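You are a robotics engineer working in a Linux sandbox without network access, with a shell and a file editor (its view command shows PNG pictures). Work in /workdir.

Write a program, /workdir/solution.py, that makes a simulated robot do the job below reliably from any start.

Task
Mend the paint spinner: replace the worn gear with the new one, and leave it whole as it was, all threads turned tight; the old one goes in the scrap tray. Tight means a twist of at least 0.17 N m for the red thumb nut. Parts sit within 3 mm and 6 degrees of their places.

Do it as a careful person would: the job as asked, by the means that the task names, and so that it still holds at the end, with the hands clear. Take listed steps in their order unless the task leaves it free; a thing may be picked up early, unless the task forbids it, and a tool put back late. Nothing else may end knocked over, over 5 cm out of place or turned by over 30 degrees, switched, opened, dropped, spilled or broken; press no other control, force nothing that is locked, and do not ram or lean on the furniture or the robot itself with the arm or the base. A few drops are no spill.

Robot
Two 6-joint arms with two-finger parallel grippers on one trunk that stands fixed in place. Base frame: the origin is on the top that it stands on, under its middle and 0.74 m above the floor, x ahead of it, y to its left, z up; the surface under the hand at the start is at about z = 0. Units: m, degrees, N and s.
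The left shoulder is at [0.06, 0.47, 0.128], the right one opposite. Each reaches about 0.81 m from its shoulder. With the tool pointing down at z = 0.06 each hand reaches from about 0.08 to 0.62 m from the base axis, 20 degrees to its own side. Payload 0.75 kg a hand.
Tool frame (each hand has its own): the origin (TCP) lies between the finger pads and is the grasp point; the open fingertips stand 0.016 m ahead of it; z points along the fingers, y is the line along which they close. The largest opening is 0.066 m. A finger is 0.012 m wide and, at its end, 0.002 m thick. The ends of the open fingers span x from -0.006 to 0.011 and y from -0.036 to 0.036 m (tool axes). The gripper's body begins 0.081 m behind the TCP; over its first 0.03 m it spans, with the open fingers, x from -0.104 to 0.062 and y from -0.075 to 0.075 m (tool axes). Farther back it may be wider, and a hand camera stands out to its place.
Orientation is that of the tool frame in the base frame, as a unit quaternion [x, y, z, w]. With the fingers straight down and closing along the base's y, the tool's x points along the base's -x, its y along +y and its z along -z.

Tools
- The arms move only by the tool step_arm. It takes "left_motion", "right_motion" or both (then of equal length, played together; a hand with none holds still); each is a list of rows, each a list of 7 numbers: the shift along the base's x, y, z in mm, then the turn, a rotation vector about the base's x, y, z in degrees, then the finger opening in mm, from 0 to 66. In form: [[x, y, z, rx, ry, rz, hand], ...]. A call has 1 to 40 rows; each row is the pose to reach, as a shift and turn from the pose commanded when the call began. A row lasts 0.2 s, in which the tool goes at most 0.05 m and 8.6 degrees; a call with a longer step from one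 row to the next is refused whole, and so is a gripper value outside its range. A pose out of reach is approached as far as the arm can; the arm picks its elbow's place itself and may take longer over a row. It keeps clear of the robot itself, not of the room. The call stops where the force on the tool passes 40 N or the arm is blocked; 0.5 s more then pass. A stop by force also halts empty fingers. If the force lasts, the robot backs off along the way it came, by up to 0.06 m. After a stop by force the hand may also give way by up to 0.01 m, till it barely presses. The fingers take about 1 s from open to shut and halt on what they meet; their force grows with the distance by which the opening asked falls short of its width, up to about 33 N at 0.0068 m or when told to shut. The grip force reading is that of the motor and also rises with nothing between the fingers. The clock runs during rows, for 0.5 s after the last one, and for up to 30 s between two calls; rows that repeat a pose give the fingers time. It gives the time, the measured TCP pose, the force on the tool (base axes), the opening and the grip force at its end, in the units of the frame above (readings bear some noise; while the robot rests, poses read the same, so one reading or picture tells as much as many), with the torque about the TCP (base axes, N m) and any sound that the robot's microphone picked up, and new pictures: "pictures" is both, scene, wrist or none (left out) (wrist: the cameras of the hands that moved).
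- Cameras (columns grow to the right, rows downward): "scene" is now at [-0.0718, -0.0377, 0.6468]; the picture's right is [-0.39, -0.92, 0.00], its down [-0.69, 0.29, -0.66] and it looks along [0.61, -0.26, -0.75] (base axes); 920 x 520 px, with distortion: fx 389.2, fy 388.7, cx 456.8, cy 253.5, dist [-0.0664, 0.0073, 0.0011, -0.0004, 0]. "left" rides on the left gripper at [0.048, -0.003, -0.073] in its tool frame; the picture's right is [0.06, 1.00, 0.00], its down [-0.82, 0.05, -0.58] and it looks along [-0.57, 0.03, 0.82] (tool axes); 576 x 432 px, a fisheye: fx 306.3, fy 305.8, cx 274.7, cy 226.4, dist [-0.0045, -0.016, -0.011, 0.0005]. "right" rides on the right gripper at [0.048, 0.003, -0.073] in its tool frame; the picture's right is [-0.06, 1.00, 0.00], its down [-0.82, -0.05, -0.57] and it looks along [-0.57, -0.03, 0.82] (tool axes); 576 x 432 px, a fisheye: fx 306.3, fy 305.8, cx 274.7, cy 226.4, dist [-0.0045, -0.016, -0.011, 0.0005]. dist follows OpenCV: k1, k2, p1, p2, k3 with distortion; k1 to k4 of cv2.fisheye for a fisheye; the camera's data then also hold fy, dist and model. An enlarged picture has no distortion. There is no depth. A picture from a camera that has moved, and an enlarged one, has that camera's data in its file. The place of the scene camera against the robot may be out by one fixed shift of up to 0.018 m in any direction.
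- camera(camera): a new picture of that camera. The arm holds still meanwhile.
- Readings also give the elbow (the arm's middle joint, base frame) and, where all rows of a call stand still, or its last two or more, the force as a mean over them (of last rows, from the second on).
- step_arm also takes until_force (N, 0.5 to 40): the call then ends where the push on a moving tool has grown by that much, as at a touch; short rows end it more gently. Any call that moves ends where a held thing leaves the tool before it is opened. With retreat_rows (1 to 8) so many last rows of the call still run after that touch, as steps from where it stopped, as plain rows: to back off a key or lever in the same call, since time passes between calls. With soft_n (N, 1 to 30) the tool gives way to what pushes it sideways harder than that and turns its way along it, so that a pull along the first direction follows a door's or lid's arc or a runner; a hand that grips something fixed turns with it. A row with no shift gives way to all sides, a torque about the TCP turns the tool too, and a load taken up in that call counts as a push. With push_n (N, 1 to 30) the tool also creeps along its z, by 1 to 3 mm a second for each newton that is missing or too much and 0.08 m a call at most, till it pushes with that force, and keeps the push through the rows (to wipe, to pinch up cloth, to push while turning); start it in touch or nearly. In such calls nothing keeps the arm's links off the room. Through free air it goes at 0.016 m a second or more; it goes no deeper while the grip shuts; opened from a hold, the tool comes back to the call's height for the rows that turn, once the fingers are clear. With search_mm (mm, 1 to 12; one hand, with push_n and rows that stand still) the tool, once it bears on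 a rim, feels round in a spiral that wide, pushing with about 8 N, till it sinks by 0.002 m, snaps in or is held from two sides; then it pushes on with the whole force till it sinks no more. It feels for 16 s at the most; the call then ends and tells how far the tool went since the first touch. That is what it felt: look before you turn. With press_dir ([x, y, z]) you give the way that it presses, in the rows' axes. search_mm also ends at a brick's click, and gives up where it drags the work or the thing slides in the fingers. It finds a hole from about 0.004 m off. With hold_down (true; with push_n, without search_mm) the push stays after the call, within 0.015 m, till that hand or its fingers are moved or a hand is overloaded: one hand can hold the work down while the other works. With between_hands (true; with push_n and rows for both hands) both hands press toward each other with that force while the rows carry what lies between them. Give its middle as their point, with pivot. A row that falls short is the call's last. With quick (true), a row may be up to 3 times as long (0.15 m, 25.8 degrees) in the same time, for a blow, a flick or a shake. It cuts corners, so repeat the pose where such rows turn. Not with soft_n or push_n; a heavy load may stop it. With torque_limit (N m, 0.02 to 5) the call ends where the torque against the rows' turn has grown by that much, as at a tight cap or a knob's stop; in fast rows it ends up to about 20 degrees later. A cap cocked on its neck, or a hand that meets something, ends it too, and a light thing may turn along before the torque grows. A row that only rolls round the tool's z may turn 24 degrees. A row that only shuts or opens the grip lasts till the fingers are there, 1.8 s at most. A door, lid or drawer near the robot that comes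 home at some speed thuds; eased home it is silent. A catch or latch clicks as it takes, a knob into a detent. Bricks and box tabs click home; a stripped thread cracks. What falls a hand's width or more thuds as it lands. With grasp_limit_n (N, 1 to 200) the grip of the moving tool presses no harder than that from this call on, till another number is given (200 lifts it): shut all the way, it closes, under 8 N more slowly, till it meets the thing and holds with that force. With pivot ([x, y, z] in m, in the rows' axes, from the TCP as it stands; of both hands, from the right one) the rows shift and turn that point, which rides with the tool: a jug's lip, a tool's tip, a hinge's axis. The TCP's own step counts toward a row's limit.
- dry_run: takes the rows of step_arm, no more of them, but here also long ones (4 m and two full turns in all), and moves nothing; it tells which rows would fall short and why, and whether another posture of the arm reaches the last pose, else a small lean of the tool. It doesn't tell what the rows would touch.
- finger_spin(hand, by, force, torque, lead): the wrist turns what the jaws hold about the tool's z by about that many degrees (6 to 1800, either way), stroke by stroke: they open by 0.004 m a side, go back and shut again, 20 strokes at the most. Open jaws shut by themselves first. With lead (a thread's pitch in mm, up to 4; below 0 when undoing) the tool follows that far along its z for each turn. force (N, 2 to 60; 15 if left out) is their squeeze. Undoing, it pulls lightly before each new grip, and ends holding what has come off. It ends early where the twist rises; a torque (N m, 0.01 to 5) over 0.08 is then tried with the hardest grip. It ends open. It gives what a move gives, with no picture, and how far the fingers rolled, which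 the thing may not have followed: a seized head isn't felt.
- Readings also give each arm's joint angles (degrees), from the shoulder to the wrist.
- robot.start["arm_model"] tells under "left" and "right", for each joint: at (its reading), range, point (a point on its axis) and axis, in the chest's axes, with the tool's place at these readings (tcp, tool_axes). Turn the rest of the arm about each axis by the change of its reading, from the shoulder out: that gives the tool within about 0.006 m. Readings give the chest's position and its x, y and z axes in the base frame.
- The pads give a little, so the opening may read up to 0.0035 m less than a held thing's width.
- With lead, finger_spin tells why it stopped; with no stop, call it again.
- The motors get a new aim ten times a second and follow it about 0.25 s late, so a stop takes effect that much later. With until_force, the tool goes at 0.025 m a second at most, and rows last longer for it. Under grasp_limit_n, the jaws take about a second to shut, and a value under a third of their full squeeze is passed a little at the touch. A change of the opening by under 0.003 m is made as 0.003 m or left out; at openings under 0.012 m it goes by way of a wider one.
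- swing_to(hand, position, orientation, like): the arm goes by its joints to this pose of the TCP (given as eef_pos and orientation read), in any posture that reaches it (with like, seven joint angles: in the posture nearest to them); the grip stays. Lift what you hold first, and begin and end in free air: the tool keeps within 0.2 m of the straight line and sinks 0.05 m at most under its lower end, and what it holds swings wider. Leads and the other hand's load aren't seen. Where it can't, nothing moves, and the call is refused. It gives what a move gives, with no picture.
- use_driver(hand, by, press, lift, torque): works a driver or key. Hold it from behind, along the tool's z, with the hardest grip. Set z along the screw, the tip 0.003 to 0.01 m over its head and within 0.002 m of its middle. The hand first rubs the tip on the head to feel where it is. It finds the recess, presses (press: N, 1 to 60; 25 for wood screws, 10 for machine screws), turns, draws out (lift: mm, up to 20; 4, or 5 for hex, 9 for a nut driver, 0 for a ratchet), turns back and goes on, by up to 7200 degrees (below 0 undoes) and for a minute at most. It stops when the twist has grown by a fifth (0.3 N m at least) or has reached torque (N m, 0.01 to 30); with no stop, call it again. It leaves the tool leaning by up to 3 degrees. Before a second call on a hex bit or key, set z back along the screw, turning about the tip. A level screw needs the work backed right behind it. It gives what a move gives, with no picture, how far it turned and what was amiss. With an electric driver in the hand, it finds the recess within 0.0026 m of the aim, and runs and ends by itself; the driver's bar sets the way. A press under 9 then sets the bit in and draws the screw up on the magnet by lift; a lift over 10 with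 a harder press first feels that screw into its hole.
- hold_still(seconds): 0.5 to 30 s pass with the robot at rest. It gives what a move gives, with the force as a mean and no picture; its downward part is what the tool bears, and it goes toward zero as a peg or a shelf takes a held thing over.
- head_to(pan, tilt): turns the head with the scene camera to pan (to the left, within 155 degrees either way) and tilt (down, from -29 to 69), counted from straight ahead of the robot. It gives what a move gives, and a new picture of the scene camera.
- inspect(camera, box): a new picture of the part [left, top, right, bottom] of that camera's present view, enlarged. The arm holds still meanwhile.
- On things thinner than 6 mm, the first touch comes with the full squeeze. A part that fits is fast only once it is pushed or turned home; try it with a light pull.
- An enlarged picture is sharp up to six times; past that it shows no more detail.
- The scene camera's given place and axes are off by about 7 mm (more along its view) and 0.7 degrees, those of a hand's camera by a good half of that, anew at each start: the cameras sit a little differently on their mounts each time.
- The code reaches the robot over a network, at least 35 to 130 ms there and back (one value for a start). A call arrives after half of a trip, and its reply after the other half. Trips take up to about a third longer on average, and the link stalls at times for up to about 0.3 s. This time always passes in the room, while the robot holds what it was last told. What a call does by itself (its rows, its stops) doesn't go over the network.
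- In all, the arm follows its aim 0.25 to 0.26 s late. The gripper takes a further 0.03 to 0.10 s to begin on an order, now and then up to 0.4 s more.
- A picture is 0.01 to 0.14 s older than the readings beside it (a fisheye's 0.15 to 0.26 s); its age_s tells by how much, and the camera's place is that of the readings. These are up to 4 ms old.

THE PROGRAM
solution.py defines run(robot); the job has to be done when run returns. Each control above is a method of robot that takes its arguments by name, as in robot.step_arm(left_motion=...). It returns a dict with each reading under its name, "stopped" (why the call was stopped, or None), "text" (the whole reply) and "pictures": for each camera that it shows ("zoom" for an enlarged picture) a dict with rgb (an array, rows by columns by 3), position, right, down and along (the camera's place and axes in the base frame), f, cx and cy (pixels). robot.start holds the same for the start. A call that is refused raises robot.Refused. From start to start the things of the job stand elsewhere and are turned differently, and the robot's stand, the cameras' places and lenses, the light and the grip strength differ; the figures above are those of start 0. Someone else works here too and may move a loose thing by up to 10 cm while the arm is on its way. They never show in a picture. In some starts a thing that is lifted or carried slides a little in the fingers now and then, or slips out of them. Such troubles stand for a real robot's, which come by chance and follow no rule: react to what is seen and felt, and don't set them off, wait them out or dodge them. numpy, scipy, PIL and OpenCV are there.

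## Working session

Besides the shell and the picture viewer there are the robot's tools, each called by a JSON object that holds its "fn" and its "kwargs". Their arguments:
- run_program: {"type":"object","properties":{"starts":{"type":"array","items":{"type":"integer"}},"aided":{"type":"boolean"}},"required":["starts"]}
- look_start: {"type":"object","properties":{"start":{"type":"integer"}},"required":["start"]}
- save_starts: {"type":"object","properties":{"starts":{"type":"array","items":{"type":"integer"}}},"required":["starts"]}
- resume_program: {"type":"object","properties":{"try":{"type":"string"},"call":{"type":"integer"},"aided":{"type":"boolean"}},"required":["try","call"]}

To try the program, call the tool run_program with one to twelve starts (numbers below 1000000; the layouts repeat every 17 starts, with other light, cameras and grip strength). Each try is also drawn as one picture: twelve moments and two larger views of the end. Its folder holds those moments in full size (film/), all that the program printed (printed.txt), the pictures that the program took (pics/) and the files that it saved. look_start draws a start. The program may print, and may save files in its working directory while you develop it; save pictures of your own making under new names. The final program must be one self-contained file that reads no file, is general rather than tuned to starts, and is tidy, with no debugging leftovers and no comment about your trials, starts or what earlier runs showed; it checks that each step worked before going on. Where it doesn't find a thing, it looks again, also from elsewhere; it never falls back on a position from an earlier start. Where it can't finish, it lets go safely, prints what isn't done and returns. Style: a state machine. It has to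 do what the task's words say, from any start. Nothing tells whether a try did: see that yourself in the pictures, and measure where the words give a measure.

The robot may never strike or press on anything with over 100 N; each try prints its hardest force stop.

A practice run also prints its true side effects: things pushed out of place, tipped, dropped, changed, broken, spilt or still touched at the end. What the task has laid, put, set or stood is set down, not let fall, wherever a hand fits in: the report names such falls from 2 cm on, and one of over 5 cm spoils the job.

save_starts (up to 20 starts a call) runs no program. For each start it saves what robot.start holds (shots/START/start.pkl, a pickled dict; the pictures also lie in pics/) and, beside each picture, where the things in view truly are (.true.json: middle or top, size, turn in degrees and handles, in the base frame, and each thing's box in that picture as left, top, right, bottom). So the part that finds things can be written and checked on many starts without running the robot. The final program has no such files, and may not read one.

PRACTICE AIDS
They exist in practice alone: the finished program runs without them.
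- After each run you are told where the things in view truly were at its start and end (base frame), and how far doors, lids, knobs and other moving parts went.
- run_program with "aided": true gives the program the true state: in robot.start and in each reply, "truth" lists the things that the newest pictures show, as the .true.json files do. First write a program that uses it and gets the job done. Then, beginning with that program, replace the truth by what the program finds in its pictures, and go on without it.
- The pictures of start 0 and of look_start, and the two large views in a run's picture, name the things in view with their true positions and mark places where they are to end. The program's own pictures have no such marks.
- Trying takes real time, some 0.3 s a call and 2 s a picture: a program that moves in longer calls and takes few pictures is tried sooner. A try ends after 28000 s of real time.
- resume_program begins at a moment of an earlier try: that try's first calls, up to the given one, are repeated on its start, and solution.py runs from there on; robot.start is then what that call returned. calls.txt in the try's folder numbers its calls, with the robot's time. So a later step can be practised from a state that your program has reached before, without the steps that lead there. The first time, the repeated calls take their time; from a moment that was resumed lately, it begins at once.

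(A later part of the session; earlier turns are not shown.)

```bash
cd /workdir; wc -l src/*; sed -n 1,330p src/e_job.py
```

```text
   84 src/a_head.py
  130 src/b_shapes.py
  202 src/c_view.py
  240 src/d_arm.py
  671 src/e_job.py
  119 src/z_dev.py
 1446 total

# ------------------------------------------------------------------------------------------ job

class State(Enum):
    SURVEY = auto()
    CALIBRATE = auto()
    DRAW_NEAR = auto()
    UNSCREW = auto()
    PICK = auto()
    PARK = auto()
    SCRAP = auto()
    FIT = auto()
    SCREW_ON = auto()
    TIGHTEN = auto()
    PUT_BACK = auto()
    LEAVE = auto()
    RECOVER = auto()
    RETRIEVE = auto()
    GIVE_UP = auto()
    DONE = auto()


class Job:
    """The state machine. Each state is a method that checks its own result and returns the next state."""

    WORK_REACH = 515        # the farthest from the shoulder that the hand works upright over the spinner
    STROKE = 160            # how far the last joint turns either way on the nut
    THREAD = 6              # the length of the nut's thread, with a pitch of 1
    TIGHT = .17             # the least twist in N m that counts as tight
    CLEAR = 127             # how high over the board the tool travels
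    PATIENCE = 14           # how many setbacks it puts up with
    POLE = (-60, 0)         # the robot's own neck
    WALL = -620             # the nearest that the wall on its right may be
    FIELD = (330, -130)     # the middle of the part of the table that it searches

    def __init__(self, robot):
        self.robot, self.arm = robot, Arm(robot, 'right')
        self.plan = [(NUT, State.PARK), (PLATTER, State.PARK), (BRIDGE, State.PARK), (BLACK, State.PARK),
                     (WORN, State.SCRAP), (NEW, State.FIT), (BLACK, State.FIT), (BRIDGE, State.FIT),
                     (PLATTER, State.FIT), (NUT, State.FIT)]
        self.mounted = {WORN, BLACK, BRIDGE, PLATTER, NUT}
        self.place = {}             # where each loose thing was last seen
        self.held = None            # the thing in the hand
        self.hold = None            # its pose in the tool's frame
        self.board = None
        self.origin = None          # where the spinner belongs
        self.scene_shift = np.zeros(3)
        self.level = 8              # the height of the board's top
        self.failed = None          # the state of the last setback
        self.retried = False        # whether the held part has been tried twice in this grip
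        self.grasps = []            # the grasps that have been tried since a part was last taken

    def run(self):
        state, setbacks = State.SURVEY, 0
        while state is not State.DONE:
            try:
                state = getattr(self, state.name.lower())()
            except (Setback, self.robot.Refused) as setback:
                print(f'{state.name}: {setback}')
                setbacks += 1
                self.failed = self.failed if state is State.RECOVER else state
                state = State.RECOVER if setbacks <= self.PATIENCE else State.GIVE_UP

    # states

    def survey(self):
        """Gets both arms out of the way and finds the things from the head."""
        Arm(self.robot, 'left').swing(down(250, 330, 220, 150))
        self.arm.swing(self.rest())
        for pan, tilt in (-15, 60), (-35, 55), (5, 55):
            view = self.overview(pan, tilt)
            turns = [pose(*self.FIELD, rz=a) for a in span(8, 1)]
            (board, _), = view.peaks(turns, level_grid(200, 4), BOARD_RIM, 3)
            depths = [board @ pose(z=z, rz=a) for z in span(24, 4) for a in span(1, .5)]
            (board, score), = view.peaks(depths, level_grid(30, 3), BOARD_RIM, 3)
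            view.pose, self.board = (raised(T, -board[2, 3]) for T in (view.pose, board))
            heights = {PLATTER: self.level + PLATTER.seat[1], NEW: self.level, TRAY: self.level}
            found = {thing: spot(view, thing, pose(*self.FIELD, z), 300) for thing, z in heights.items()}
            if all(found.values()) and score > .4:
                self.place = {thing: poses[0] for thing, poses in found.items()}
                self.scene_shift[2] = -board[2, 3]
                return State.CALIBRATE
        raise Setback('the things are not all in sight')

    def calibrate(self):
        """Finds how the hand and its camera truly stand, from several views of the platter."""
        arm, expected, sights = self.arm, self.place[PLATTER], []
        over = self.above(self.grasp_pose(PLATTER, self.find(PLATTER)))
        for roll, side in (-120, 0), (120, 0), (0, 45), (0, -45):
            arm.roll(roll)
            arm.move(over @ pose(abs(side) / 2, side, rz=roll))
            view = arm.look(PLATTER.hull(self.place[PLATTER], 15))
            platter = self.measure(PLATTER, self.place[PLATTER], view=view, spread=25)
            sights.append((arm.joints, inv(view.pose) @ platter))
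        arm.move(over)
        arm.calibrate(sights)
        platter = self.find(PLATTER)
        self.origin, self.level = platter[:2, 3].copy(), platter[2, 3] - PLATTER.seat[1]
        shift = (platter - expected)[:3, 3]
        if norm(shift[:2]) < 50:
            self.scene_shift, self.board = self.scene_shift + shift, moved(self.board, shift)
            self.place.update({thing: moved(self.place[thing], shift) for thing in (NEW, TRAY)})
        return State.DRAW_NEAR

    def draw_near(self):
        """Slides the spinner over the board to where the hand can work on it upright."""
        for _ in range(3):
            if self.arm.reach(self.find_spinner()) <= self.WORK_REACH:
                return State.UNSCREW
            self.slide(self.work_place())
        raise Setback('the spinner does not come within reach')

    def unscrew(self):
        """Turns the nut back, stroke by stroke, until a light pull lifts it off the spindle."""
        arm, rise = self.arm, np.inf
        self.reach_for_nut(self.STROKE)
        for _ in range(12):
            rise = min(self.nut_rise(), rise + 1.2)
            self.close_on(NUT, 25)
            arm.roll(-self.STROKE, -self.STROKE / 180)
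            if rise > self.THREAD - .7:
                self.take(NUT)
                arm.move(raised(arm.goal, 13), step=4)
                if arm.thrust > -8.5:
                    return self.lift()
                self.held, self.mounted = None, self.mounted | {NUT}
                arm.move(raised(arm.goal, -13), step=4)
            arm.grip(NUT.width + 10)
            arm.roll(self.STROKE)
        raise Setback('the nut does not come loose')

    def pick(self):
        """Takes the next part off the spinner or from the table."""
        thing = self.plan[0][0]
        if thing in self.mounted:
            self.find_spinner()
            self.place[thing] = self.seat(thing)
        elif not self.on_spinner(self.place[thing]):
            self.find_spinner()
        self.reach_for(thing, self.roomy_grasp(thing, self.find(thing)), 1.2)
        self.close_on(thing)
        if thing is self.marker:
            self.place[BASE] = self.place[PLATTER] @ pose(z=-PLATTER.seat[1])
        self.take(thing)
        return self.lift()

    def park(self):
        """Lays the part on a free spot."""
        thing = self.held
        self.lay_down(self.free_place(thing))
        self.measure(thing, self.place[thing])
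        return self.next_part()

    def scrap(self):
        """Lays the worn gear in the middle of the tray."""
        tray = self.find(TRAY)
        self.lay_down(pose(*tray[:3, 3] + 4 * UP, rz=self.arm.bearing(tray) + 180))
        gear, tray = (self.measure(thing, self.place[thing]) for thing in (WORN, TRAY))
        if abs((inv(tray) @ gear)[:2, 3]).max() > 32:
            raise Setback('the worn gear is not in the tray')
        return self.next_part()

    def fit(self):
        """Threads the part over its pin and takes it down to its seat."""
        thing, arm = self.held, self.arm
        loose = pose(z=self.THREAD * (thing is NUT))

        def entry():
            self.check_hold()
            if thing is not PLATTER:
                self.measure(self.marker, self.place[self.marker])
            return self.seat(thing) @ pose(z=thing.pin - thing.seat[1]) @ inv(self.hold)

        if self.retried and thing is not PLATTER:
            self.find_spinner()
        self.travel(self.seat(thing) @ inv(self.hold))
        tip = entry()
        if angle(self.hold[:3, 2], -UP) > 10:
            return self.regrip()
        tip = self.home_in(tip, entry, 8, thing.leeway, 0 if thing.round else thing.radius)
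        arm.sink(tip[2, 3] - 7)
        if arm.pose[2, 3] > tip[2, 3] - 4:
            arm.sink(tip[2, 3] - 11)
        self.check_hold()
        part = inv(self.seat(thing)) @ arm.pose @ self.hold
        if part[2, 3] + thing.seat[1] > thing.pin - 2.5 or angle(part[:3, 2], UP) > 8:
            raise Setback(f'the {thing.name} missed its pin')
        self.bed(self.seat(thing) @ loose)
        self.let_go()
        seat = self.seat(thing) @ loose
        for _ in range(2):
            if thing is not PLATTER:
                self.measure(self.marker, self.place[self.marker])
                seat = self.seat(thing) @ loose
            off = inv(seat) @ self.measure(thing, seat)
            if norm(off[:3, 3]) < 2.5 and angle(off[:3, 2], UP) < 4:
                self.mounted.add(thing)
                return self.next_part()
        raise Setback(f'the {thing.name} does not sit right')

    def screw_on(self):
        """Runs the nut down in whole strokes, for as long as none of them can reach the end of the thread."""
        arm = self.arm
        self.reach_for_nut(-self.STROKE)
        for _ in range(9):
            rise = self.nut_rise()
            if rise < 2.2:
                return State.TIGHTEN
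            push = 3 * (rise > self.THREAD - 1)
            self.close_on(NUT, 8)
            arm.roll(self.STROKE, push + self.STROKE / 180, torque_limit=.15)
            arm.grip(NUT.width + 10)
            arm.roll(-self.STROKE, -push)
        raise Setback('the nut does not run down')

    def tighten(self):
        """Turns the nut on by a few degrees at a time until the twist, less the wrist's friction, is ample."""
        arm, twists = self.arm, [.1] * 9
        self.reach_for_nut(-self.STROKE)
        for _ in range(4):
            self.close_on(NUT, 28)
            turn = 3
            while arm.goal_joints[5] < self.STROKE:
                arm.roll(arm.goal_joints[5] + turn, turn / 360)
                twists.append(arm.twist)
                strain = np.array(twists) - np.median(twists)
                if strain[-3:].min() > 1.4 * self.TIGHT or strain[-8:].min() > 1.1 * self.TIGHT:
                    self.let_go()
                    if self.nut_rise() > 1.2:
                        raise Setback('the nut has stuck short of the platter')
                    print(f'The nut has taken a twist of {strain[-3:].mean():.2f} N m.')
                    return State.PUT_BACK
                turn = 12 if strain[-1] < .1 else 3
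            arm.grip(NUT.width + 10)
            arm.roll(-self.STROKE)
        raise Setback('the nut does not get tight')

    def put_back(self):
        """Slides the spinner back to where it stood."""
        for leeway in 18, 25, 32:
            if norm(self.find_spinner()[:2, 3] - self.origin) < leeway:
                return State.LEAVE
            self.slide(self.origin)
        raise Setback('the spinner does not come back to its place')

    def leave(self):
        self.rise()
        self.arm.move(self.rest())
        print('The spinner is mended.')
        return State.DONE

    def recover(self):
        """Gets the hand clear after a setback, and tells which state to go on with."""
        self.get_clear()
        if self.held and self.failed is State.RETRIEVE:
            self.lay_down(self.free_place(self.held))
        if not self.held:
            carrying = self.failed in (State.UNSCREW, State.PICK, State.PARK, State.SCRAP, State.FIT)
            return State.RETRIEVE if carrying and self.plan[0][0] not in self.mounted else self.failed
        if self.failed is State.FIT and self.retried:
            return self.regrip()
        self.retried = True
        return self.plan[0][1]

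    def retrieve(self):
        """Finds a loose part again. The nut may have tumbled, and is then tipped back a quarter turn at a time."""
        if self.plan[0][0] is not NUT:
            self.find(self.plan[0][0])
            return State.PICK
        place = self.open_place()
        for _ in range(6):
            wheel, tilt = self.find_wheel()
            if tilt == 0 and not 0 < norm((wheel - self.place[self.marker])[:2, 3]) - BASE.radius < 25:
                return State.PICK
            if tilt == 90:
                self.tip_nut(wheel, -14, place, 50)
            elif norm((wheel - place)[:2, 3]) < 25:
                self.tip_nut(facing(wheel, heading(place[:3, 0])), -32, place, 50)
            else:
                self.tip_nut(facing(wheel, heading(self.roomy_grasp(NUT, self.place[NUT])[:3, 0])), 18, place, 18)
        raise Setback('the nut does not come to stand upright')

    def give_up(self):
        """Sets down what the hand holds, gets clear and tells what is left to do."""
        with suppress(Setback, self.robot.Refused):
            self.get_clear()
            if self.held:
                self.lay_down(self.free_place(self.held))
        with suppress(Setback, self.robot.Refused):
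            self.let_go()
            self.arm.move(self.rest())
        left = [f'{then.name.lower()} the {thing.name}' for thing, then in self.plan]
        left += ['tighten the nut'] * (self.failed not in (State.PUT_BACK, State.LEAVE))
        if self.origin is not None and norm(self.place[self.marker][:2, 3] - self.origin) > 32:
            left += ['put the spinner back']
        print('Not done: ' + ', '.join(left or ['move the hand clear']) + '.')
        return State.DONE

    # the spinner

    @property
    def marker(self):
        """The thing that shows where the spinner is."""
        return PLATTER if PLATTER in self.mounted else BASE

    def find_spinner(self):
        """Measures the spinner. If someone else has moved it, it belongs where they put it."""
        last = self.place[self.marker]
        jump = (self.find(self.marker) - last)[:2, 3]
        if norm(jump) > 30:
            self.origin += jump
        return self.place[self.marker]

    def on_spinner(self, T):
        return norm((T - self.place[self.marker])[:2, 3]) < BASE.radius

    def seat(self, thing):
        """The thing's place in the spinner."""
        return self.place[self.marker] @ pose(thing.seat[0], 0, thing.seat[1] - self.marker.seat[1])

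    def nut_rise(self):
        """How far the nut stands above the platter's hub."""
        platter = self.measure(PLATTER, self.place[PLATTER])
        return (inv(platter) @ self.measure(NUT, self.place[NUT]))[2, 3] - PLATTER.height

    def reach_for_nut(self, roll):
        """Brings the open fingers round the nut on its spindle, with the last joint at this roll."""
        self.find_spinner()
        self.reach_for(NUT, self.grasp_pose(NUT, self.measure(NUT, self.seat(NUT), spread=12), roll), .8)
```

```bash
cd /workdir; sed -n 330,671p src/e_job.py
```

```text
    def work_place(self):
        """A spot on the board within reach to which the spinner has a free way."""
        here, shoulder = self.place[PLATTER][:2, 3], self.arm.shoulder[:2]
        places = here + level_grid(200, 5)[:, :2]
        places = places[norm(places - shoulder, axis=1) < self.WORK_REACH - 10]
        room = [self.over_board(places) - 10, self.WORK_REACH + 70 - norm(places - shoulder, axis=1)]
        for thing, share in product((NEW, TRAY), (.5, 1)):
            between = here + share * (places - here)
            room.append(norm(between - self.place[thing][:2, 3], axis=1) - thing.radius - 25)
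        return places[np.argmax(np.minimum(np.min(room, 0), 95) - .05 * norm(places - here, axis=1))]

    def slide(self, to):
        """Slides the whole spinner by the platter's hub, steering so that it does not turn."""
        arm, here = self.arm, self.place[PLATTER]
        far = max(here, moved(here, np.r_[to - here[:2, 3], 0]), key=arm.reach)
        self.reach_for(PLATTER, moved(self.grasp_pose(PLATTER, far), (here - far)[:3, 3] + [0, 0, 2]), 2.5)
        self.close_on(PLATTER, 25)
        grasp, lead = arm.goal, 25      # the arm gives way most sideways, so there the command leads most
        for _ in range(12):
            before, platter = arm.pose, self.place[PLATTER]
            left, turned = np.r_[to - platter[:2, 3], 0], wrap(gap(platter, here)[5], PLATTER.period)
            if norm(left) < 10:
                break
            way, sideways = left / norm(left), np.cross(UP, before[:3, 3] - arm.shoulder) / arm.reach(before)
            push = way * min(norm(left) + 5, 40) + sideways * (way @ sideways) * lead
            grasp = moved(grasp, turn=-turned * UP)
            try:
                arm.press(moved(grasp, (before - grasp)[:3, 3] * [1, 1, 0] + push), step=8)
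            finally:
                self.place[PLATTER] = arm.pose @ inv(before) @ platter
            self.measure(PLATTER, self.place[PLATTER])
            if norm(gap(arm.pose, before)[:2]) < 4:
                lead = min(lead + 8, 50)
        self.let_go()

    # finding

    def measure(self, thing, *guesses, view=None, spread=8):
        """Measures a thing near one of the guesses with the hand's camera, and notes its place."""
        view = view or self.arm.look(thing.hull(guesses[0], spread))
        if self.held not in (None, thing):
            view.hide(self.held.hull(self.arm.pose @ self.hold, 2))
        T = locate(view, thing, guesses, spread)
        if T is None:
            raise Setback(f'the {thing.name} is not where it should be')
        self.place[thing] = T
        return T

    def find(self, thing):
        """Measures a thing from above, looking around for it if need be."""
        for guess in self.visit(thing):
            with suppress(Setback):
                return self.measure(thing, guess, spread=30)
        raise Setback(f'the {thing.name} is nowhere to be seen')

    def find_wheel(self):
        """Finds the nut however it lies. Gives the pose at which to take its wheel, and the tilt of its axis."""
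        for guess in self.visit(NUT):
            view = self.arm.look(NUT.hull(guess, 30))
            T = locate(view, NUT, [guess], 30)
            if T is not None:
                self.place[NUT] = T
                return self.ground(T, 8.5), 180 * upturned(view, T)
            wheel, score = lying_nut(view, self.ground(guess, 12.5), 30, 2)
            if score > .7:
                wheel, _ = lying_nut(self.arm.look(NUT.hull(wheel, 15)), self.ground(wheel, 12.5), 5, .5)
                self.place[NUT] = self.ground(wheel)
                return wheel, 90
        raise Setback('the red nut is nowhere to be seen')

    def visit(self, thing):
        """Brings the hand over one place after another where the thing may be."""
        for guess in self.guesses(thing):
            if 130 < self.arm.reach(guess) < 680 and norm(guess[:2, 3] - self.POLE) > 125:
                self.travel(self.grasp_pose(thing, guess))
                yield guess

    def guesses(self, thing):
        """The thing's last place and its seat, then what the head sees, then what the hand sees from high up."""
        arm, last = self.arm, self.place[thing]
        yield last
        if thing.seat[1] and thing not in self.mounted:
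            yield self.seat(thing)
        heights = sorted({self.level, self.level + thing.seat[1]}, key=lambda height: abs(height - last[2, 3]))
        middles = [pose(*last[:2, 3], height, rz=heading(last[:3, 0])) for height in heights]
        arm.move(self.rest())
        x, y = last[:2, 3] - self.POLE
        view = self.overview(heading([x, y]), min(65, heading([np.hypot(x, y), 650])))
        for middle in middles:
            yield from spot(view, thing, middle, 200)
        for yaw in arm.bearing(last) + np.array([180, 90, 270]):
            self.rise()
            arm.move(arm.leaned(down(*last[:2, 3], 230, yaw) @ pose(x=90)))
            view = arm.look()
            for middle in middles:
                yield from spot(view, thing, middle, 160, count=2)

    def overview(self, pan, tilt):
        view = View(self.robot.head_to(pan=float(pan), tilt=float(tilt))['pictures']['scene'])
        view.pose = moved(view.pose, self.scene_shift)
        return view

    def over_board(self, places):
        """How far inside the board's rim these places lie."""
        local = apply(inv(self.board), np.c_[places, np.zeros(len(places))])
        return (abs(BOARD_RIM[:, :2]).max(0) - abs(local[:, :2])).min(1)

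    def over_table(self, places):
        """How far inside the part of the table that is well clear of walls and edges these places lie."""
        return np.min([places[:, 0] + 70, 500 - places[:, 0], places[:, 1] - self.WALL - 120], 0)

    def ground(self, T, height=0.):
        """The level pose at this height over what lies under T: the table, the board or the platter."""
        height += PLATTER.seat[1] + 6 if self.on_spinner(T) else -8 * (self.over_board([T[:2, 3]])[0] < 0)
        return pose(*T[:2, 3], self.level + height, rz=heading(T[:3, 0]))

    def obstacles(self, thing):
        """Discs that cover the other things and the robot's own feet."""
        discs = [disc for other, T in self.place.items() if other is not thing for disc in other.discs(T)]
        return discs + [(self.POLE, 110), (self.arm.shoulder[:2], 110)]

    def free_place(self, thing):
        """A flat spot near the spinner with room for the thing, and none that a big part will need."""
        places, shoulder = level_grid(400, 10)[:, :2] + [250, -150], self.arm.shoulder[:2]
        on_board, reach = self.over_board(places) > 0, norm(places - shoulder, axis=1)
        detour = norm(places - self.place[self.marker][:2, 3], axis=1)
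        taken = self.obstacles(thing)

        def merit(part, yaw):
            room = [reach - 190, 520 - reach, norm(places - self.POLE, axis=1) - 190]
            for offset, radius in part.discs(pose(rz=yaw)):
                at = places + offset
                room += [np.where(on_board, 35 + self.over_board(at), 15 - self.over_board(at)) - radius,
                         self.over_table(at) - radius]
                room += [norm(at - middle, axis=1) - size - radius for middle, size in taken]
            return np.minimum(np.min(room, 0), 40) - .03 * detour

        bigger = [part for part in (PLATTER, BRIDGE) if part in self.mounted and part.radius > thing.radius]
        for part in bigger + [thing]:
            yaw = max(-90, 180, key=lambda turn: merit(part, turn).max())
            T = self.ground(pose(*places[merit(part, yaw).argmax()], rz=yaw))
            taken += part.discs(T)
        return T

    def open_place(self):
        """A flat spot with room for the hand to lean either way along its x, which lies across the arm."""
        def room(T):
            sweep = apply(T, [(x, 0, 0) for x in (-100, 0, 130)])[:, :2]
            gaps = [norm(sweep - middle, axis=1).min() - size for middle, size in self.obstacles(NUT)]
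            return min(*gaps, *self.over_table(sweep) + 40, 3 * abs(self.over_board([T[:2, 3]])[0]))

        spots = [pose(*self.arm.shoulder, rz=bearing) @ pose(reach, rz=side)
                 for bearing, reach, side in product(range(0, 75, 4), range(280, 460, 20), (-90, 90))]
        return self.ground(max(spots, key=room))

    # handling

    def rest(self):
        return down(*self.arm.shoulder[:2] + [230, 10], 230, 180)

    def grasp_pose(self, thing, T, roll=0):
        """The tool's pose that holds the thing at T: along the thing's x, or with the last joint at this roll."""
        arm = self.arm
        pads = T @ pose(z=thing.tips + 4)
        if thing in (PLATTER, NUT) or thing.period < 180 and not self.on_spinner(T):
            pads = facing(pads, arm.bearing(T) + 180 - roll)
        pads = raised(arm.leaned(raised(pads @ pose(rx=180), 30)), -30)
        return pads @ pose(-thing.aside, 0, -12)

    def roomy_grasp(self, thing, T):
        """The grasp of the thing at T, rolled if something is in the hand's way or the same grasp has failed."""
        discs = self.obstacles(thing) + [(self.place[self.marker][:2, 3], BASE.radius + 32)]

        def cramp(G):
            sides = apply(G, (thing.width / 2 + 15) * np.array([(0, -1, 0), (0, 1, 0), (1, 0, 0)]))[:, :2]
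            overlaps = [size - norm(sides - middle, axis=1).min() for middle, size in discs]
            failures = sum(norm(gap(G, tried)) < 25 for tried in self.grasps)
            return max(0, self.WALL - apply(G, HAND_BODY)[:, 1].min(), *overlaps) + 10 * failures

        rolls = [0] if self.on_spinner(T) and thing is not NUT else sorted(span(135, 15), key=abs)
        return min((self.grasp_pose(thing, T, roll) for roll in rolls), key=cramp)

    def above(self, T):
        return self.arm.leaned(T @ pose(z=min(0, T[2, 3] - self.level - self.CLEAR)))

    def rise(self, step=20):
        way = self.level + self.CLEAR - self.arm.goal[2, 3]
        if way > 10:
            self.arm.move(self.arm.leaned(raised(self.arm.goal, way)), step=step)

    def travel(self, T):
        """Goes over everything to a pose above T."""
        self.rise()
        self.arm.move(self.above(T))

    def home_in(self, T, look_again, height, leeway, lever=0):
        """Comes to rest where the shoulder alone will lower the tool into T, which look_again measures anew."""
        arm = self.arm

        def miss():
            off = gap(T, arm.swung(arm.pose, T[2, 3] - arm.pose[2, 3]))
            return max(norm(off[:2]) + lever * np.radians(abs(off[5])) / 2, norm(off[3:5]) * leeway)

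        for attempt in range(20):
            arm.settle(arm.swung(T, height))
            enough = leeway * (1 + attempt / 15)
            if attempt == 0 or miss() < enough:
                T = look_again()
                if miss() < enough:
                    return T
        raise Setback('the hand does not come to rest on its mark')

    def reach_for(self, thing, G, leeway, watch=True):
        """Brings the open fingers round the thing, into the pose G, which follows the thing if it is watched."""
        arm = self.arm
        offset = inv(self.place[thing]) @ G
        arm.opening = thing.width + 22
        self.grasps.append(G)
        self.travel(G)
        G = self.home_in(G, lambda: self.measure(thing, self.place[thing]) @ offset if watch else G,
                         thing.height - thing.tips + 6, leeway)
        arm.sink(G[2, 3] + 1, step=6)
        for _ in range(4):
            if G[2, 3] + 1 < arm.pose[2, 3] < arm.goal[2, 3] + 7:
                arm.sink(arm.goal[2, 3] - min(2, arm.pose[2, 3] - G[2, 3]))
        if arm.pose[2, 3] > G[2, 3] + 3:
            raise Setback(f'the fingers do not get round the {thing.name}')
        arm.relax()

    def close_on(self, thing, force=20):
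        self.arm.grip(0, force)
        if not -3 < self.arm.width - thing.width < 2:
            raise Setback(f'the fingers have not got the {thing.name}')

    def take(self, thing):
        """Notes that the fingers hold the thing."""
        self.held, self.hold, self.retried = thing, inv(self.arm.pose) @ self.place[thing], False
        self.mounted.discard(thing)
        self.grasps.clear()

    def lift(self):
        """Lifts the held part, slowly if it is on a pin, and tells what is to be done with it."""
        self.rise(5 if self.on_spinner(self.place[self.held]) else 12)
        self.check_hold()
        return self.plan[0][1]

    def feel_hold(self):
        if self.arm.width < self.held.width - 4:
            raise Setback(f'the {self.held.name} has slipped out')

    def get_clear(self):
        """Raises the hand after a setback. If a thing has slipped out, notes where it will have come down."""
        thing, arm = self.held, self.arm
        if thing and arm.width < thing.width - 4:
            T = arm.pose @ self.hold
            self.place[thing], self.held = self.seat(thing) if self.on_spinner(T) else self.ground(T), None
        if self.held:
            self.rise(5)
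        else:
            self.let_go()
        arm.swing(arm.goal)

    def check_hold(self):
        """Measures how the thing sits in the fingers; it may have tipped about the line between them."""
        thing, arm = self.held, self.arm
        self.feel_hold()
        last, pads = self.place[thing], pose(2.5, 0, 12)
        tipped = [arm.pose @ pads @ pose(ry=pitch) @ inv(pads) @ self.hold for pitch in (0, 9, -9, 18, -18, 27, -27)]
        hold = inv(arm.pose) @ self.measure(thing, *tipped)
        turn = heading(hold[:3, 0])
        self.place[thing], self.hold = last, hold @ pose(rz=turn - wrap(turn, thing.period))

    def bed(self, seat):
        """Takes the held part down its pin until its seat bears it, rocking it where teeth or posts hold it up."""
        thing, arm = self.held, self.arm
        lowest, stalls = np.inf, 0
        while stalls < 6:
            height = (inv(seat) @ arm.pose @ self.hold)[2, 3]
            stalls = stalls + 1 if height > lowest - 1.5 else 0
            if height < (2.5 if stalls else 1) and arm.borne():
                return
            if height < -4:
                break
            rock = np.degrees(2 / thing.radius) * (-1) ** stalls * (stalls > 0 and height > 1)
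            arm.press(seat @ pose(z=max(height - 10, min(height, 0) - 5), rz=rock) @ inv(self.hold))
            lowest = min(lowest, height)
        raise Setback(f'the {thing.name} does not come down on its seat')

    def lay_down(self, place):
        """Carries the held thing to this place and sets it down as it sits in the fingers."""
        self.travel(place @ inv(self.hold))
        with suppress(Setback):
            self.check_hold()
        self.set_down(place @ inv(self.hold))

    def set_down(self, T):
        """Lowers the tool toward T until the held thing is borne, and lets go."""
        arm = self.arm
        self.feel_hold()
        arm.move(raised(T, 9))
        for height in range(5, -22, -3):
            before = arm.pose[2, 3]
            arm.press(raised(T, height))
            if arm.thrust > 11 or before - arm.pose[2, 3] < 1.3 and arm.borne():
                return self.let_go()
        raise Setback(f'nothing bears the {self.held.name}')

    def tip_nut(self, wheel, lean, place, new_lean):
        """Takes the nut's wheel with the hand leaning toward its x, and sets it down at the place at a new lean."""
        arm, bearing = self.arm, self.arm.bearing(wheel)
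        wheel = facing(wheel, bearing + 180 + np.clip(wrap(heading(wheel[:3, 0]) - bearing - 180), -165, 165))
        tool = pose(rx=180) @ pose(-3, 0, -12)
        self.reach_for(NUT, arm.leaned(wheel @ pose(ry=lean) @ tool), 1.5, watch=False)
        self.close_on(NUT)
        self.take(NUT)
        T = place @ pose(z=12, ry=new_lean) @ tool
        self.rise(12)
        arm.move(raised(T, self.CLEAR - 20))
        self.set_down(T)
        self.place[NUT] = place

    def let_go(self):
        arm = self.arm
        arm.relax()
        if self.held:
            self.place[self.held], self.held = arm.pose @ self.hold, None
        arm.grip(min(66, arm.width + 22))
        self.rise()

    def regrip(self):
        """Has the held part laid down and taken afresh."""
        self.plan.insert(0, (self.held, State.PARK))
        return State.PARK

    def next_part(self):
        self.plan.pop(0)
        return State.PICK if self.plan else State.SCREW_ON


def run(robot):
    Job(robot).run()
```

```bash
cd /workdir; cat src/b_shapes.py; cat src/z_dev.py; cat build.sh; cat u4.py; cat u6.py
```

```text
# --------------------------------------------------------------------------------------- shapes
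# A shape is a table of edge points: place, outward normal, wall (the point shows only where its
# wall faces the camera) and tone (how the colour inside differs from the colour outside).

ANY, LIGHT, DARK = (0, 0, 0), (.5, .5, .5), (-.5, -.5, -.5)
COOL, WARM, RED = (-1, 0, 1), (1, 0, -1), (1, -1, 0)


def circle(radius, z, tone, centre=(0, 0), count=None, wall=0):
    count = count or int(np.clip(radius * 6, 16, 160))
    a = np.arange(count) * 2 * np.pi / count
    normal = np.stack([np.cos(a), np.sin(a), 0 * a], 1)
    return np.c_[normal * radius + [*centre, z], normal, np.full(count, wall), np.tile(tone, (count, 1))]


def polygon(corners, z, tone, step=2.):
    corners, rows = np.array(corners, float), []
    for a, b in zip(corners, np.roll(corners, -1, 0)):
        along, count = (b - a) / norm(b - a), max(1, round(norm(b - a) / step))
        rows += [[*(a + (b - a) * (k + .5) / count), z, along[1], -along[0], 0, 0, *tone] for k in range(count)]
    return np.array(rows)


def box(x0, y0, x1, y1, z, tone, step=2.):
    return polygon([(x0, y0), (x1, y0), (x1, y1), (x0, y1)], z, tone, step)


def teeth(count, tip, root, tip_width, root_width, z, tone):
    profile = (root, -root_width), (tip, -tip_width), (tip, tip_width), (root, root_width)
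    polar = [(r, 2 * np.pi * k / count + w / 2 / r) for k in range(count) for r, w in profile]
    return polygon([(r * np.cos(a), r * np.sin(a)) for r, a in polar], z, tone, 9)


def join(*shapes):
    return np.vstack(shapes)


def battery_band(x, y, green_side):
    a = np.radians(span(40, 8))
    return np.c_[0 * a + x, y + 7 * np.sin(a), 24.3 + 7 * np.cos(a),
                 np.tile([-green_side, 0, 0, 0, -1, 1, 0], (len(a), 1))]


def compound_gear(tone):
    return dict(rough=join(circle(21, 5.2, tone, count=40), circle(2.7, 21, DARK)),
                fine=join(teeth(42, 22, 20, .94, 2.1, 5.2, tone), circle(2.72, 21, DARK, count=40)),
                radius=22, height=21, period=360 / 42, grain=.25,
                width=14, tips=8, seat=(34, 17.3), pin=45.5, leeway=.6)


@dataclass(eq=False)
class Thing:
    """Something on the table. Its frame stands at the middle of its underside."""
    name: str
    rough: np.ndarray       # smooth outline, for finding it
    fine: np.ndarray        # all its edges, for measuring it
    radius: float
    height: float
    rims: tuple = ()        # further edges, which help to measure it but not to tell its turn
    period: float = 360     # the turn after which it looks the same
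    grain: float = .6       # the blur at which its fine edges still show
    round: bool = True      # whether the rough outline is the same at every turn
    stretch: float = 0      # half the length of its straight middle, if it is oblong
    least: float = .42      # the share of its edges that must be seen
    warmest: float = 9      # how much redder than blue its face may look
    width: float = 0        # the opening that holds it
    tips: float = 0         # the height of the fingertips when they hold it
    aside: float = 2.5      # its place along the tool's x when it is held
    seat: tuple = (0, 0)    # x and z of its place in the spinner's base
    pin: float = 82.1       # the height of the pin's tip that it goes over
    leeway: float = 1.      # how well it has to be centred over that tip

    def discs(self, T):
        """The middles and radii of discs that cover its ground at the pose T, with that of fingers round it."""
        size = max(25, self.radius - self.stretch)
        return [(apply(T, (x, 0, 0))[:2], size) for x in {-self.stretch, 0, self.stretch}]

    def hull(self, T, margin=0.):
        """Points that enclose it at the pose T."""
        rim = circle(self.radius, 0, ANY, count=24) if self.round else self.rough
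        rim = rim[:, :2] + margin * rim[:, 3:5]
        return apply(T, [(x, y, z) for x, y in rim for z in (0, self.rough[0, 2])])


BASE = Thing('spinner', join(circle(79.85, 32.1, COOL, count=48), circle(77, 32.1, DARK, count=48)),
             join(box(-30.2, -66.1, 30.2, -37, 20.9, ANY), battery_band(9.8, -44.5, -1), battery_band(-9.8, -59, 1)),
             radius=80, height=85,
             rims=(circle(79.85, 32.1, COOL), circle(77, 32.1, DARK), circle(77, 15.5, LIGHT, wall=-1),
                   *[join(circle(5.5, 40.5, ANY, (x, 0), 24), circle(1.55, 49.8, LIGHT, (x, 0))) for x in (-65, 65)]))
NUT = Thing('red nut', join(circle(12.2, 14, RED, count=32), circle(3.2, 14, DARK)),
            join(teeth(36, 12.5, 11.83, .61, 1.4, 14, RED), circle(3.23, 14, DARK, count=40)),
            radius=13, height=14, period=10, grain=.2, width=24, tips=3, aside=0, seat=(0, 70.5), leeway=.5)
# The nut after a fall: the boss that it shows when upside down, and its body about the wheel's middle when on its side.
NUT_BOSS = circle(7, 18, ANY, count=40)
LYING_NUT = apply(pose(ry=90), join(circle(12.3, -5, ANY), circle(12.3, 5, ANY), circle(7, 9, ANY))[::3, :3])
DOTS = [(r * np.cos(2 * np.pi * k / count), r * np.sin(2 * np.pi * k / count))
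        for r, count in ((40, 12), (56, 12), (70, 24)) for k in range(count)]
PLATTER = Thing('platter', circle(79.5, 6, (-.6, .3, 1), count=64),
                join(*[circle(1.62, 6, DARK, dot, 8) for dot in DOTS]),
                radius=80, height=20, period=30, grain=.7,
                width=31.5, tips=8.5, seat=(0, 50.5), leeway=.8)
BRIDGE = Thing('bridge', box(-73, -14, 73, 14, 10, WARM, 6),
               join(box(-73, -14, 73, 14, 10, (1, .2, -.6)),
                    *[circle(r, 10, (-1, 0, 0), (x, 0), 24)
                      for x, r in ((-65, 3.17), (-34, 2.77), (0, 4.2), (34, 2.77), (65, 3.17))]),
               radius=75, height=10, period=180, round=False, stretch=50,
               width=27.5, tips=1.5, seat=(0, 40.5))
BLACK = Thing('black gear', circle(26, 4.9, DARK, count=48),
              join(teeth(52, 27, 25.2, .97, 2.06, 4.9, ANY), circle(4.2, 15, ANY, count=40)),
              radius=27, height=15, period=360 / 52, grain=.25, width=18.5, tips=6.5, seat=(0, 24.2))
WORN = Thing('worn gear', **compound_gear((.6, .8, -.6)))
NEW = Thing('new gear', **compound_gear((.2, .5, .8)), warmest=.65)
TRAY_RIM = box(-54, -54, 54, 54, 26, RED, 8)
TRAY = Thing('scrap tray', TRAY_RIM, TRAY_RIM, radius=72, height=26, period=90, grain=1.5, round=False, least=.55)
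BOARD_RIM = box(-150, -380, 150, 380, 8, DARK, 30)

# The outline of the wide open fingertips as the hand's camera sees it, in the tool's frame.
FINGER_TIP = polygon([(-10.5, 37.1), (-1.5, 33), (8.8, 33.1), (4.6, 47)], 16, DARK, 1.)[:35]
FINGER_TIPS = join(FINGER_TIP, FINGER_TIP * [1, -1, 1, 1, -1, 1, 1, 1, 1, 1])
# The corners of the gripper's body, in the tool's frame.
HAND_BODY = list(product((-104, 70), (-75, 75), [-90]))


def finger_hulls(opening):
    """Points in the tool's frame that enclose each finger."""
    corners = [(-3, -.7, 17), (9.5, -.7, 17), (9.5, 3.5, 17), (24, -.7, -18), (23, 12, -18),
               (-11.5, -.5, -50), (10, 25, -50)]
    return [[(x, side * (opening / 2 + y), z) for x, y, z in corners] for side in (-1, 1)]



# ======================= dev only =======================
import pickle, os, time, io, json
np.set_printoptions(precision=2, suppress=True, linewidth=200)
CFG = json.load(open('/workdir/dev.json'))
THINGS = {t.name: t for t in (BASE, NUT, PLATTER, BRIDGE, BLACK, WORN, NEW, TRAY)}
T0 = time.time()
class Spy:
    def __init__(s, robot, start=None, n=0):
        s.r = robot; s.start = start or robot.start; s.n = n; s.Refused = robot.Refused; s.last = s.start; s.truth = {}
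    def __getattr__(s, name):
        def f(**kw):
            s.n += 1
            r = getattr(s.r, name)(**kw)
            if 'clock' in r and 'right_width' in r: s.last = r
            for t in r.get('truth') or []: s.truth[t['name']] = t
            odd = [l for l in r['text'].split('\n') if l.split(':')[0] not in r and l.strip()] if name in ('step_arm', 'swing_to') else []
            snd = {k: v for k, v in r.items() if 'sound' in k or 'hear' in k}
            odd += [l for l in r['text'].split('\n') if 'reach' in l]
            if r.get('stopped') or odd or snd: log('!!', name, r.get('stopped'), odd[:3], snd)
            return r
        return f
SPY = None
def log(*a): print(f'[{SPY.n} {SPY.last["clock"]:.0f}s]', *a, flush=True)
def desc(T): return 'None' if T is None else '%s tilt %s yaw %.1f' % (T[:3, 3].round(1), (T[:2, 2] * 57.3).round(1), heading(T[:3, 0]))
def draw(v, T, M):
    im = v.rgb[..., ::-1].copy(); im[v.hidden > 0] = im[v.hidden > 0] // 2 + np.uint8([60, 0, 60])
    _, u, n, ok = v.trace(T, M); ok &= v.shows(u)[0]
    for p in u[ok]: cv2.circle(im, tuple(int(x) for x in p * 16), 16, (0, 255, 0), -1, cv2.LINE_AA, 4)
    return im
_locate = locate
def locate(view, thing, guesses, spread):
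    least, thing.least = thing.least, 0
    t = time.process_time(); T = _locate(view, thing, guesses, spread); guess = guesses[0]; thing.least = least
    E = join(thing.fine, *thing.rims); m = 0 if T is None else np.sqrt(view.match(T, thing.fine if spread > 8 else E) * view.match(T, E))
    log('  see', thing.name, 'm %.2f' % m, desc(T), 'd', None if T is None else (T - guess)[:3, 3].round(1), '%.1fs' % (time.process_time() - t))
    tag = f'v{SPY.n:04d}_{thing.name.split()[0]}'
    cv2.imwrite(tag + '.png', view.rgb[..., ::-1])
    pickle.dump(({k: v for k, v in view.__dict__.items() if k not in ('log', 'rgb', 'hidden')}, np.packbits(view.hidden), thing.name, guess, spread, guesses, T), open(tag + '.pkl', 'wb'))
    return T if m >= least else None
def traced(cls, name, after):
    f = getattr(cls, name)
    def g(self, *a, **k):
        try: return f(self, *a, **k)
        finally: after(self, *a, **k)
    setattr(cls, name, g)
def armlog(tag):
    def g(arm, *a, **k):
        r = SPY.last
        log('   ', tag, arm.pose[:3, 3].round(1), 'e', gap(arm.pose, arm.goal), 'w %.1f' % arm.width, 'F', r['right_ft_force'], *(['q7 %.1f tw %.2f' % (arm.joints[5], arm.twist)] if tag in ('roll', 'grip') else []))
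    return g
for _n in ('settle', 'press', 'roll', 'grip', 'move'): traced(Arm, _n, armlog(_n))
traced(Job, 'tip_nut', lambda j, w, a, p, b: log('  tipped', desc(w), a, desc(p), b, 'q', j.arm.joints))
_ly = lying_nut
def lying_nut(v, *a):
    T, s = _ly(v, *a); log('  lying', desc(T), '%.2f' % s); return T, s
traced(Job, 'check_hold', lambda j: log('  hold', desc(j.hold @ pose(rx=180))))
traced(Job, 'calibrate', lambda j: log('  mount', j.arm.mount[:3, 3], 'offset', j.arm.offset[3:], 'scene', j.scene_shift, 'board', desc(j.board)))
class Pk(pickle.Pickler):
    def persistent_id(s, o):
        if isinstance(o, Thing): return ('T', o.name)
        if isinstance(o, State): return ('S', o.name)
        if isinstance(o, Spy): return ('R', '')
class Un(pickle.Unpickler):
    def persistent_load(s, p): return THINGS[p[1]] if p[0] == 'T' else State[p[1]] if p[0] == 'S' else SPY
def save(job, state):
    arm = dict(job.arm.__dict__); arm['lens'] = dict(job.arm.lens.__dict__, log=None, rgb=None, hidden=None)
    Pk(open(f'ck{SPY.n:04d}.pkl', 'wb')).dump((dict(job.__dict__, arm=None), arm, state, SPY.n))
for _s in State:
    def _wrap(s):
        f = getattr(Job, s.name.lower(), None)
        def g(job):
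            log('STATE', s.name, job.plan[0][0].name if job.plan else '', 'real %.0f' % (time.time() - T0)); save(job, s)
            if [s.name, len(job.plan)] == CFG.get('stop'): return State.DONE
            return f(job)
        if f: setattr(Job, s.name.lower(), g)
    _wrap(_s)
def run(robot):
    global SPY
    for k, v in CFG.get('const', {}).items(): setattr(Job, k, v)
    SPY = Spy(robot)
    if CFG.get('resume'):
        d, a, state, SPY.n = Un(open(CFG['resume'], 'rb')).load()
        job = Job.__new__(Job); job.__dict__.update(d); job.arm = Arm.__new__(Arm); job.arm.__dict__.update(a)
        job.arm.lens = View.__new__(View); job.arm.lens.__dict__.update(a['lens']); job.__dict__.update(CFG.get('set', {}))
        job.mounted = set(job.mounted); job.__dict__.setdefault('grasps', []); job.__dict__.setdefault('level', job.__dict__.get('clear', 135) - 127)
        if job.origin is None: job.origin = job.place[job.marker][:2, 3].copy()
        job.arm.read(SPY.hold_still(seconds=.5))
        if CFG.get('script'): return exec(open(CFG['script']).read(), dict(globals(), job=job, arm=job.arm))
        first = Job.survey; Job.survey = lambda j: state
        return job.run()
    job = Job(SPY)
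    if CFG.get('script'): return exec(open(CFG['script']).read(), dict(globals(), job=job, arm=job.arm))
    job.run()
if CFG.get('drop'):
    import random
    _send, _run = Arm.send, Job.run
    DROP = dict(job=None, n=0, rng=None)
    def jrun(job):
        DROP['job'] = job; DROP['rng'] = random.Random(int(abs(job.robot.start['right_eef_pos'][0]) * 1e4) + CFG.get('seed', 0)); _run(job)
    Job.run = jrun
    def send(arm, commands, **o):
        job, rng = DROP['job'], DROP['rng']
        if job and job.held and arm.width > 5 and arm.opening == 0 and 6 <= len(commands) <= 24 and DROP['n'] < CFG['drop']:
            far = norm((commands[-1] - arm.command)[:2, 3]) > 80
            hover = len(commands) >= 13 and norm((commands[-1] - commands[-8])[:3, 3]) < 25 and not far and job.on_spinner(arm.pose) and norm((commands[-1] - commands[-4])[:3, 3]) > .5
            if far and rng.random() < CFG.get('p', .3) or hover and rng.random() < CFG.get('ph', .03):
                DROP['n'] += 1; k = rng.randrange(1, len(commands) - 3)
                rows = [[*map(float, gap(C, arm.command)), 0. if i < k - 1 else arm.width + 12] for i, C in enumerate(commands[:k + 2])]
                arm.read(SPY.step_arm(right_motion=rows)); arm.command = commands[k + 1]
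                arm.read(SPY.step_arm(right_motion=[[0] * 7]))
                r = SPY.camera(camera='scene'); r = SPY.camera(camera='right')
                key = job.held.name.split()[0]
                log('DROP', job.held.name, 'hover' if hover else 'far', k, len(commands), 'hand', arm.pose[:3, 3].round(), 'spinner', job.place[job.marker][:2, 3].round(),
                    [{k: t.get(k) for k in ('name', 'centre', 'tilt', 'foot_top_z')} for t in SPY.truth.values() if key in t['name']])
                arm.aim(arm.joints); raise Setback('injected drop')
        return _send(arm, commands, **o)
    Arm.send = send
#!/bin/bash
# build.sh dev '{json}' | final
cd /workdir
cat src/a_head.py src/b_shapes.py src/c_view.py src/d_arm.py src/e_job.py > solution.py
if [ "$1" = dev ]; then cat src/z_dev.py >> solution.py; echo "${2:-{\}}" > dev.json; fi
python3 -c "import ast;ast.parse(open('solution.py').read())" && wc -l solution.py && cat dev.json
import glob,re,sys,numpy as np
import solution as S
from solution import *
S.SPY=None
cks={}
for d in sorted(glob.glob('runs/027_start*')+glob.glob('runs/03[25]_start*')):
    st=int(d.split('start')[1]); L=open(d+'/printed.txt').read()
    n=re.findall(r'\[(\d+) \d+s\] STATE PARK',L)
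    if n: cks[st%17]=f'{d}/ck{int(n[0]):04d}.pkl'
for lim in map(float,sys.argv[1:]):
    print('limit',lim)
    Job.over_table=staticmethod(lambda p:np.min([p[:,0]+70,500-p[:,0],p[:,1]+lim],0))
    for k in sorted(cks):
        j,a,state,_=Un(open(cks[k],'rb')).load()
        job=Job.__new__(Job); job.__dict__.update(j); job.arm=Arm.__new__(Arm); job.arm.__dict__.update(a); job.mounted=set(job.mounted); job.__dict__.setdefault('level',8)
        out=[]
        for t in (NUT,PLATTER,BRIDGE,BLACK):
            if t is PLATTER: job.place[BASE]=job.place[PLATTER].copy()
            job.mounted.discard(t)
            T=job.free_place(t); job.place[t]=T
            gapv=min(norm(m-c)-r-s for m,r in t.discs(T) for c,s in job.obstacles(t))
            out.append(f"{t.name.split()[0]} {T[:2,3].round().astype(int)} g{gapv:.0f}")
        print(k,'  '.join(out))
import glob,re,sys,numpy as np
import solution as S
from solution import *
S.SPY=None
cks={}
for d in sorted(glob.glob('runs/027_start*')+glob.glob('runs/03[25]_start*')):
    st=int(d.split('start')[1]); L=open(d+'/printed.txt').read()
    n=re.findall(r'\[(\d+) \d+s\] STATE PARK',L)
    if n: cks[st%17]=f'{d}/ck{int(n[0]):04d}.pkl'
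for k in sorted(cks):
    j,a,state,_=Un(open(cks[k],'rb')).load()
    job=Job.__new__(Job); job.__dict__.update(j); job.arm=Arm.__new__(Arm); job.arm.__dict__.update(a); job.mounted=set(job.mounted); job.__dict__.setdefault('level',8); job.grasps=[]
    out=[]; P=job.open_place(); sw=apply(P,[(x,0,0) for x in (-100,0,130)])[:,:2]
    out.append(f"open {P[:2,3].round().astype(int)} g{min(norm(sw-m,axis=1).min()-s for m,s in job.obstacles(NUT)):.0f}")
    for t in (NUT,PLATTER,BRIDGE,BLACK):
        if t is PLATTER: job.place[BASE]=job.place[PLATTER].copy()
        job.mounted.discard(t); job.place[t]=job.free_place(t)
    for t in (NEW,BLACK,BRIDGE,PLATTER,NUT):
        G=job.roomy_grasp(t,job.place[t]); out.append(f"{t.name.split()[0]} r{job.arm.reach(G):.0f} q{job.arm.inverse(G)[5]:.0f}")
    print(k,'  '.join(out))
```

```bash
cd /workdir; ls runs/041_start113 runs/041_start113/film | head -80; for d in runs/041_*; do echo $d; grep -E '^[A-Z]|!!' $d/printed.txt | cut -c1-160 | head -8; done
```

```text
runs/041_start113:
calls.txt
ck0000.pkl
ck0003.pkl
ck0021.pkl
ck0040.pkl
ck0093.pkl
ck0105.pkl
ck0120.pkl
ck0130.pkl
ck0143.pkl
ck0153.pkl
ck0167.pkl
ck0178.pkl
ck0193.pkl
ck0208.pkl
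ck0223.pkl
ck0246.pkl
ck0258.pkl
ck0281.pkl
ck0294.pkl
ck0317.pkl
ck0324.pkl
ck0328.pkl
ck0342.pkl
ck0355.pkl
ck0356.pkl
ck0357.pkl
ck0358.pkl
ck0359.pkl
ck0360.pkl
ck0361.pkl
ck0362.pkl
ck0363.pkl
ck0364.pkl
ck0365.pkl
ck0366.pkl
ck0367.pkl
ck0368.pkl
film
film.png
pics
printed.txt
solution.py
v0005_platter.pkl
v0005_platter.png
v0008_platter.pkl
v0008_platter.png
v0011_platter.pkl
v0011_platter.png
v0014_platter.pkl
v0014_platter.png
v0017_platter.pkl
v0017_platter.png
v0021_platter.pkl
v0021_platter.png
v0023_platter.pkl
v0023_platter.png
v0026_platter.pkl
v0026_platter.png
v0031_platter.pkl
v0031_platter.png
v0033_platter.pkl
v0033_platter.png
v0035_platter.pkl
v0035_platter.png
v0040_platter.pkl
v0040_platter.png
v0042_platter.pkl
v0042_platter.png
v0043_red.pkl
v0043_red.png
v0047_red.pkl
v0047_red.png
v0051_platter.pkl
v0051_platter.png
v0052_red.pkl
v0052_red.png
v0057_platter.pkl
v0057_platter.png
runs/041_start108
The nut has taken a twist of 0.27 N m.
The spinner is mended.
runs/041_start109
FIT: the new gear missed its pin
FIT: the red nut missed its pin
The nut has taken a twist of 0.24 N m.
The spinner is mended.
runs/041_start110
The nut has taken a twist of 0.26 N m.
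The spinner is mended.
runs/041_start111
The nut has taken a twist of 0.31 N m.
The spinner is mended.
runs/041_start112
The nut has taken a twist of 0.28 N m.
The spinner is mended.
runs/041_start113
PICK: the platter is not where it should be
[355 541s] !! step_arm None ["right hand out of reach, approached as far as the arm can: row 1 (row 1: the arm would meet the robot's body; short by 0.008 m and
PICK: the arm has fallen short
[356 542s] !! step_arm None ["right hand out of reach, approached as far as the arm can: row 1 (row 1: the arm would meet the robot's body; short by 0.019 m and
RECOVER: the arm has fallen short
[357 542s] !! step_arm None ["right hand out of reach, approached as far as the arm can: row 1 (row 1: the arm would meet the robot's body; short by 0.019 m and
RECOVER: the arm has fallen short
[358 543s] !! step_arm None ["right hand out of reach, approached as far as the arm can: row 1 (row 1: the arm would meet the robot's body; short by 0.019 m and
runs/041_start115
PICK: the platter is not where it should be
The nut has taken a twist of 0.29 N m.
The spinner is mended.
runs/041_start118
The nut has taken a twist of 0.35 N m.
The spinner is mended.
runs/041_start119
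The nut has taken a twist of 0.25 N m.
The spinner is mended.
runs/041_start120
PICK: the new gear is not where it should be
The nut has taken a twist of 0.27 N m.
The spinner is mended.
runs/041_start122
The nut has taken a twist of 0.26 N m.
The spinner is mended.
runs/041_start123
The nut has taken a twist of 0.28 N m.
The spinner is mended.
```

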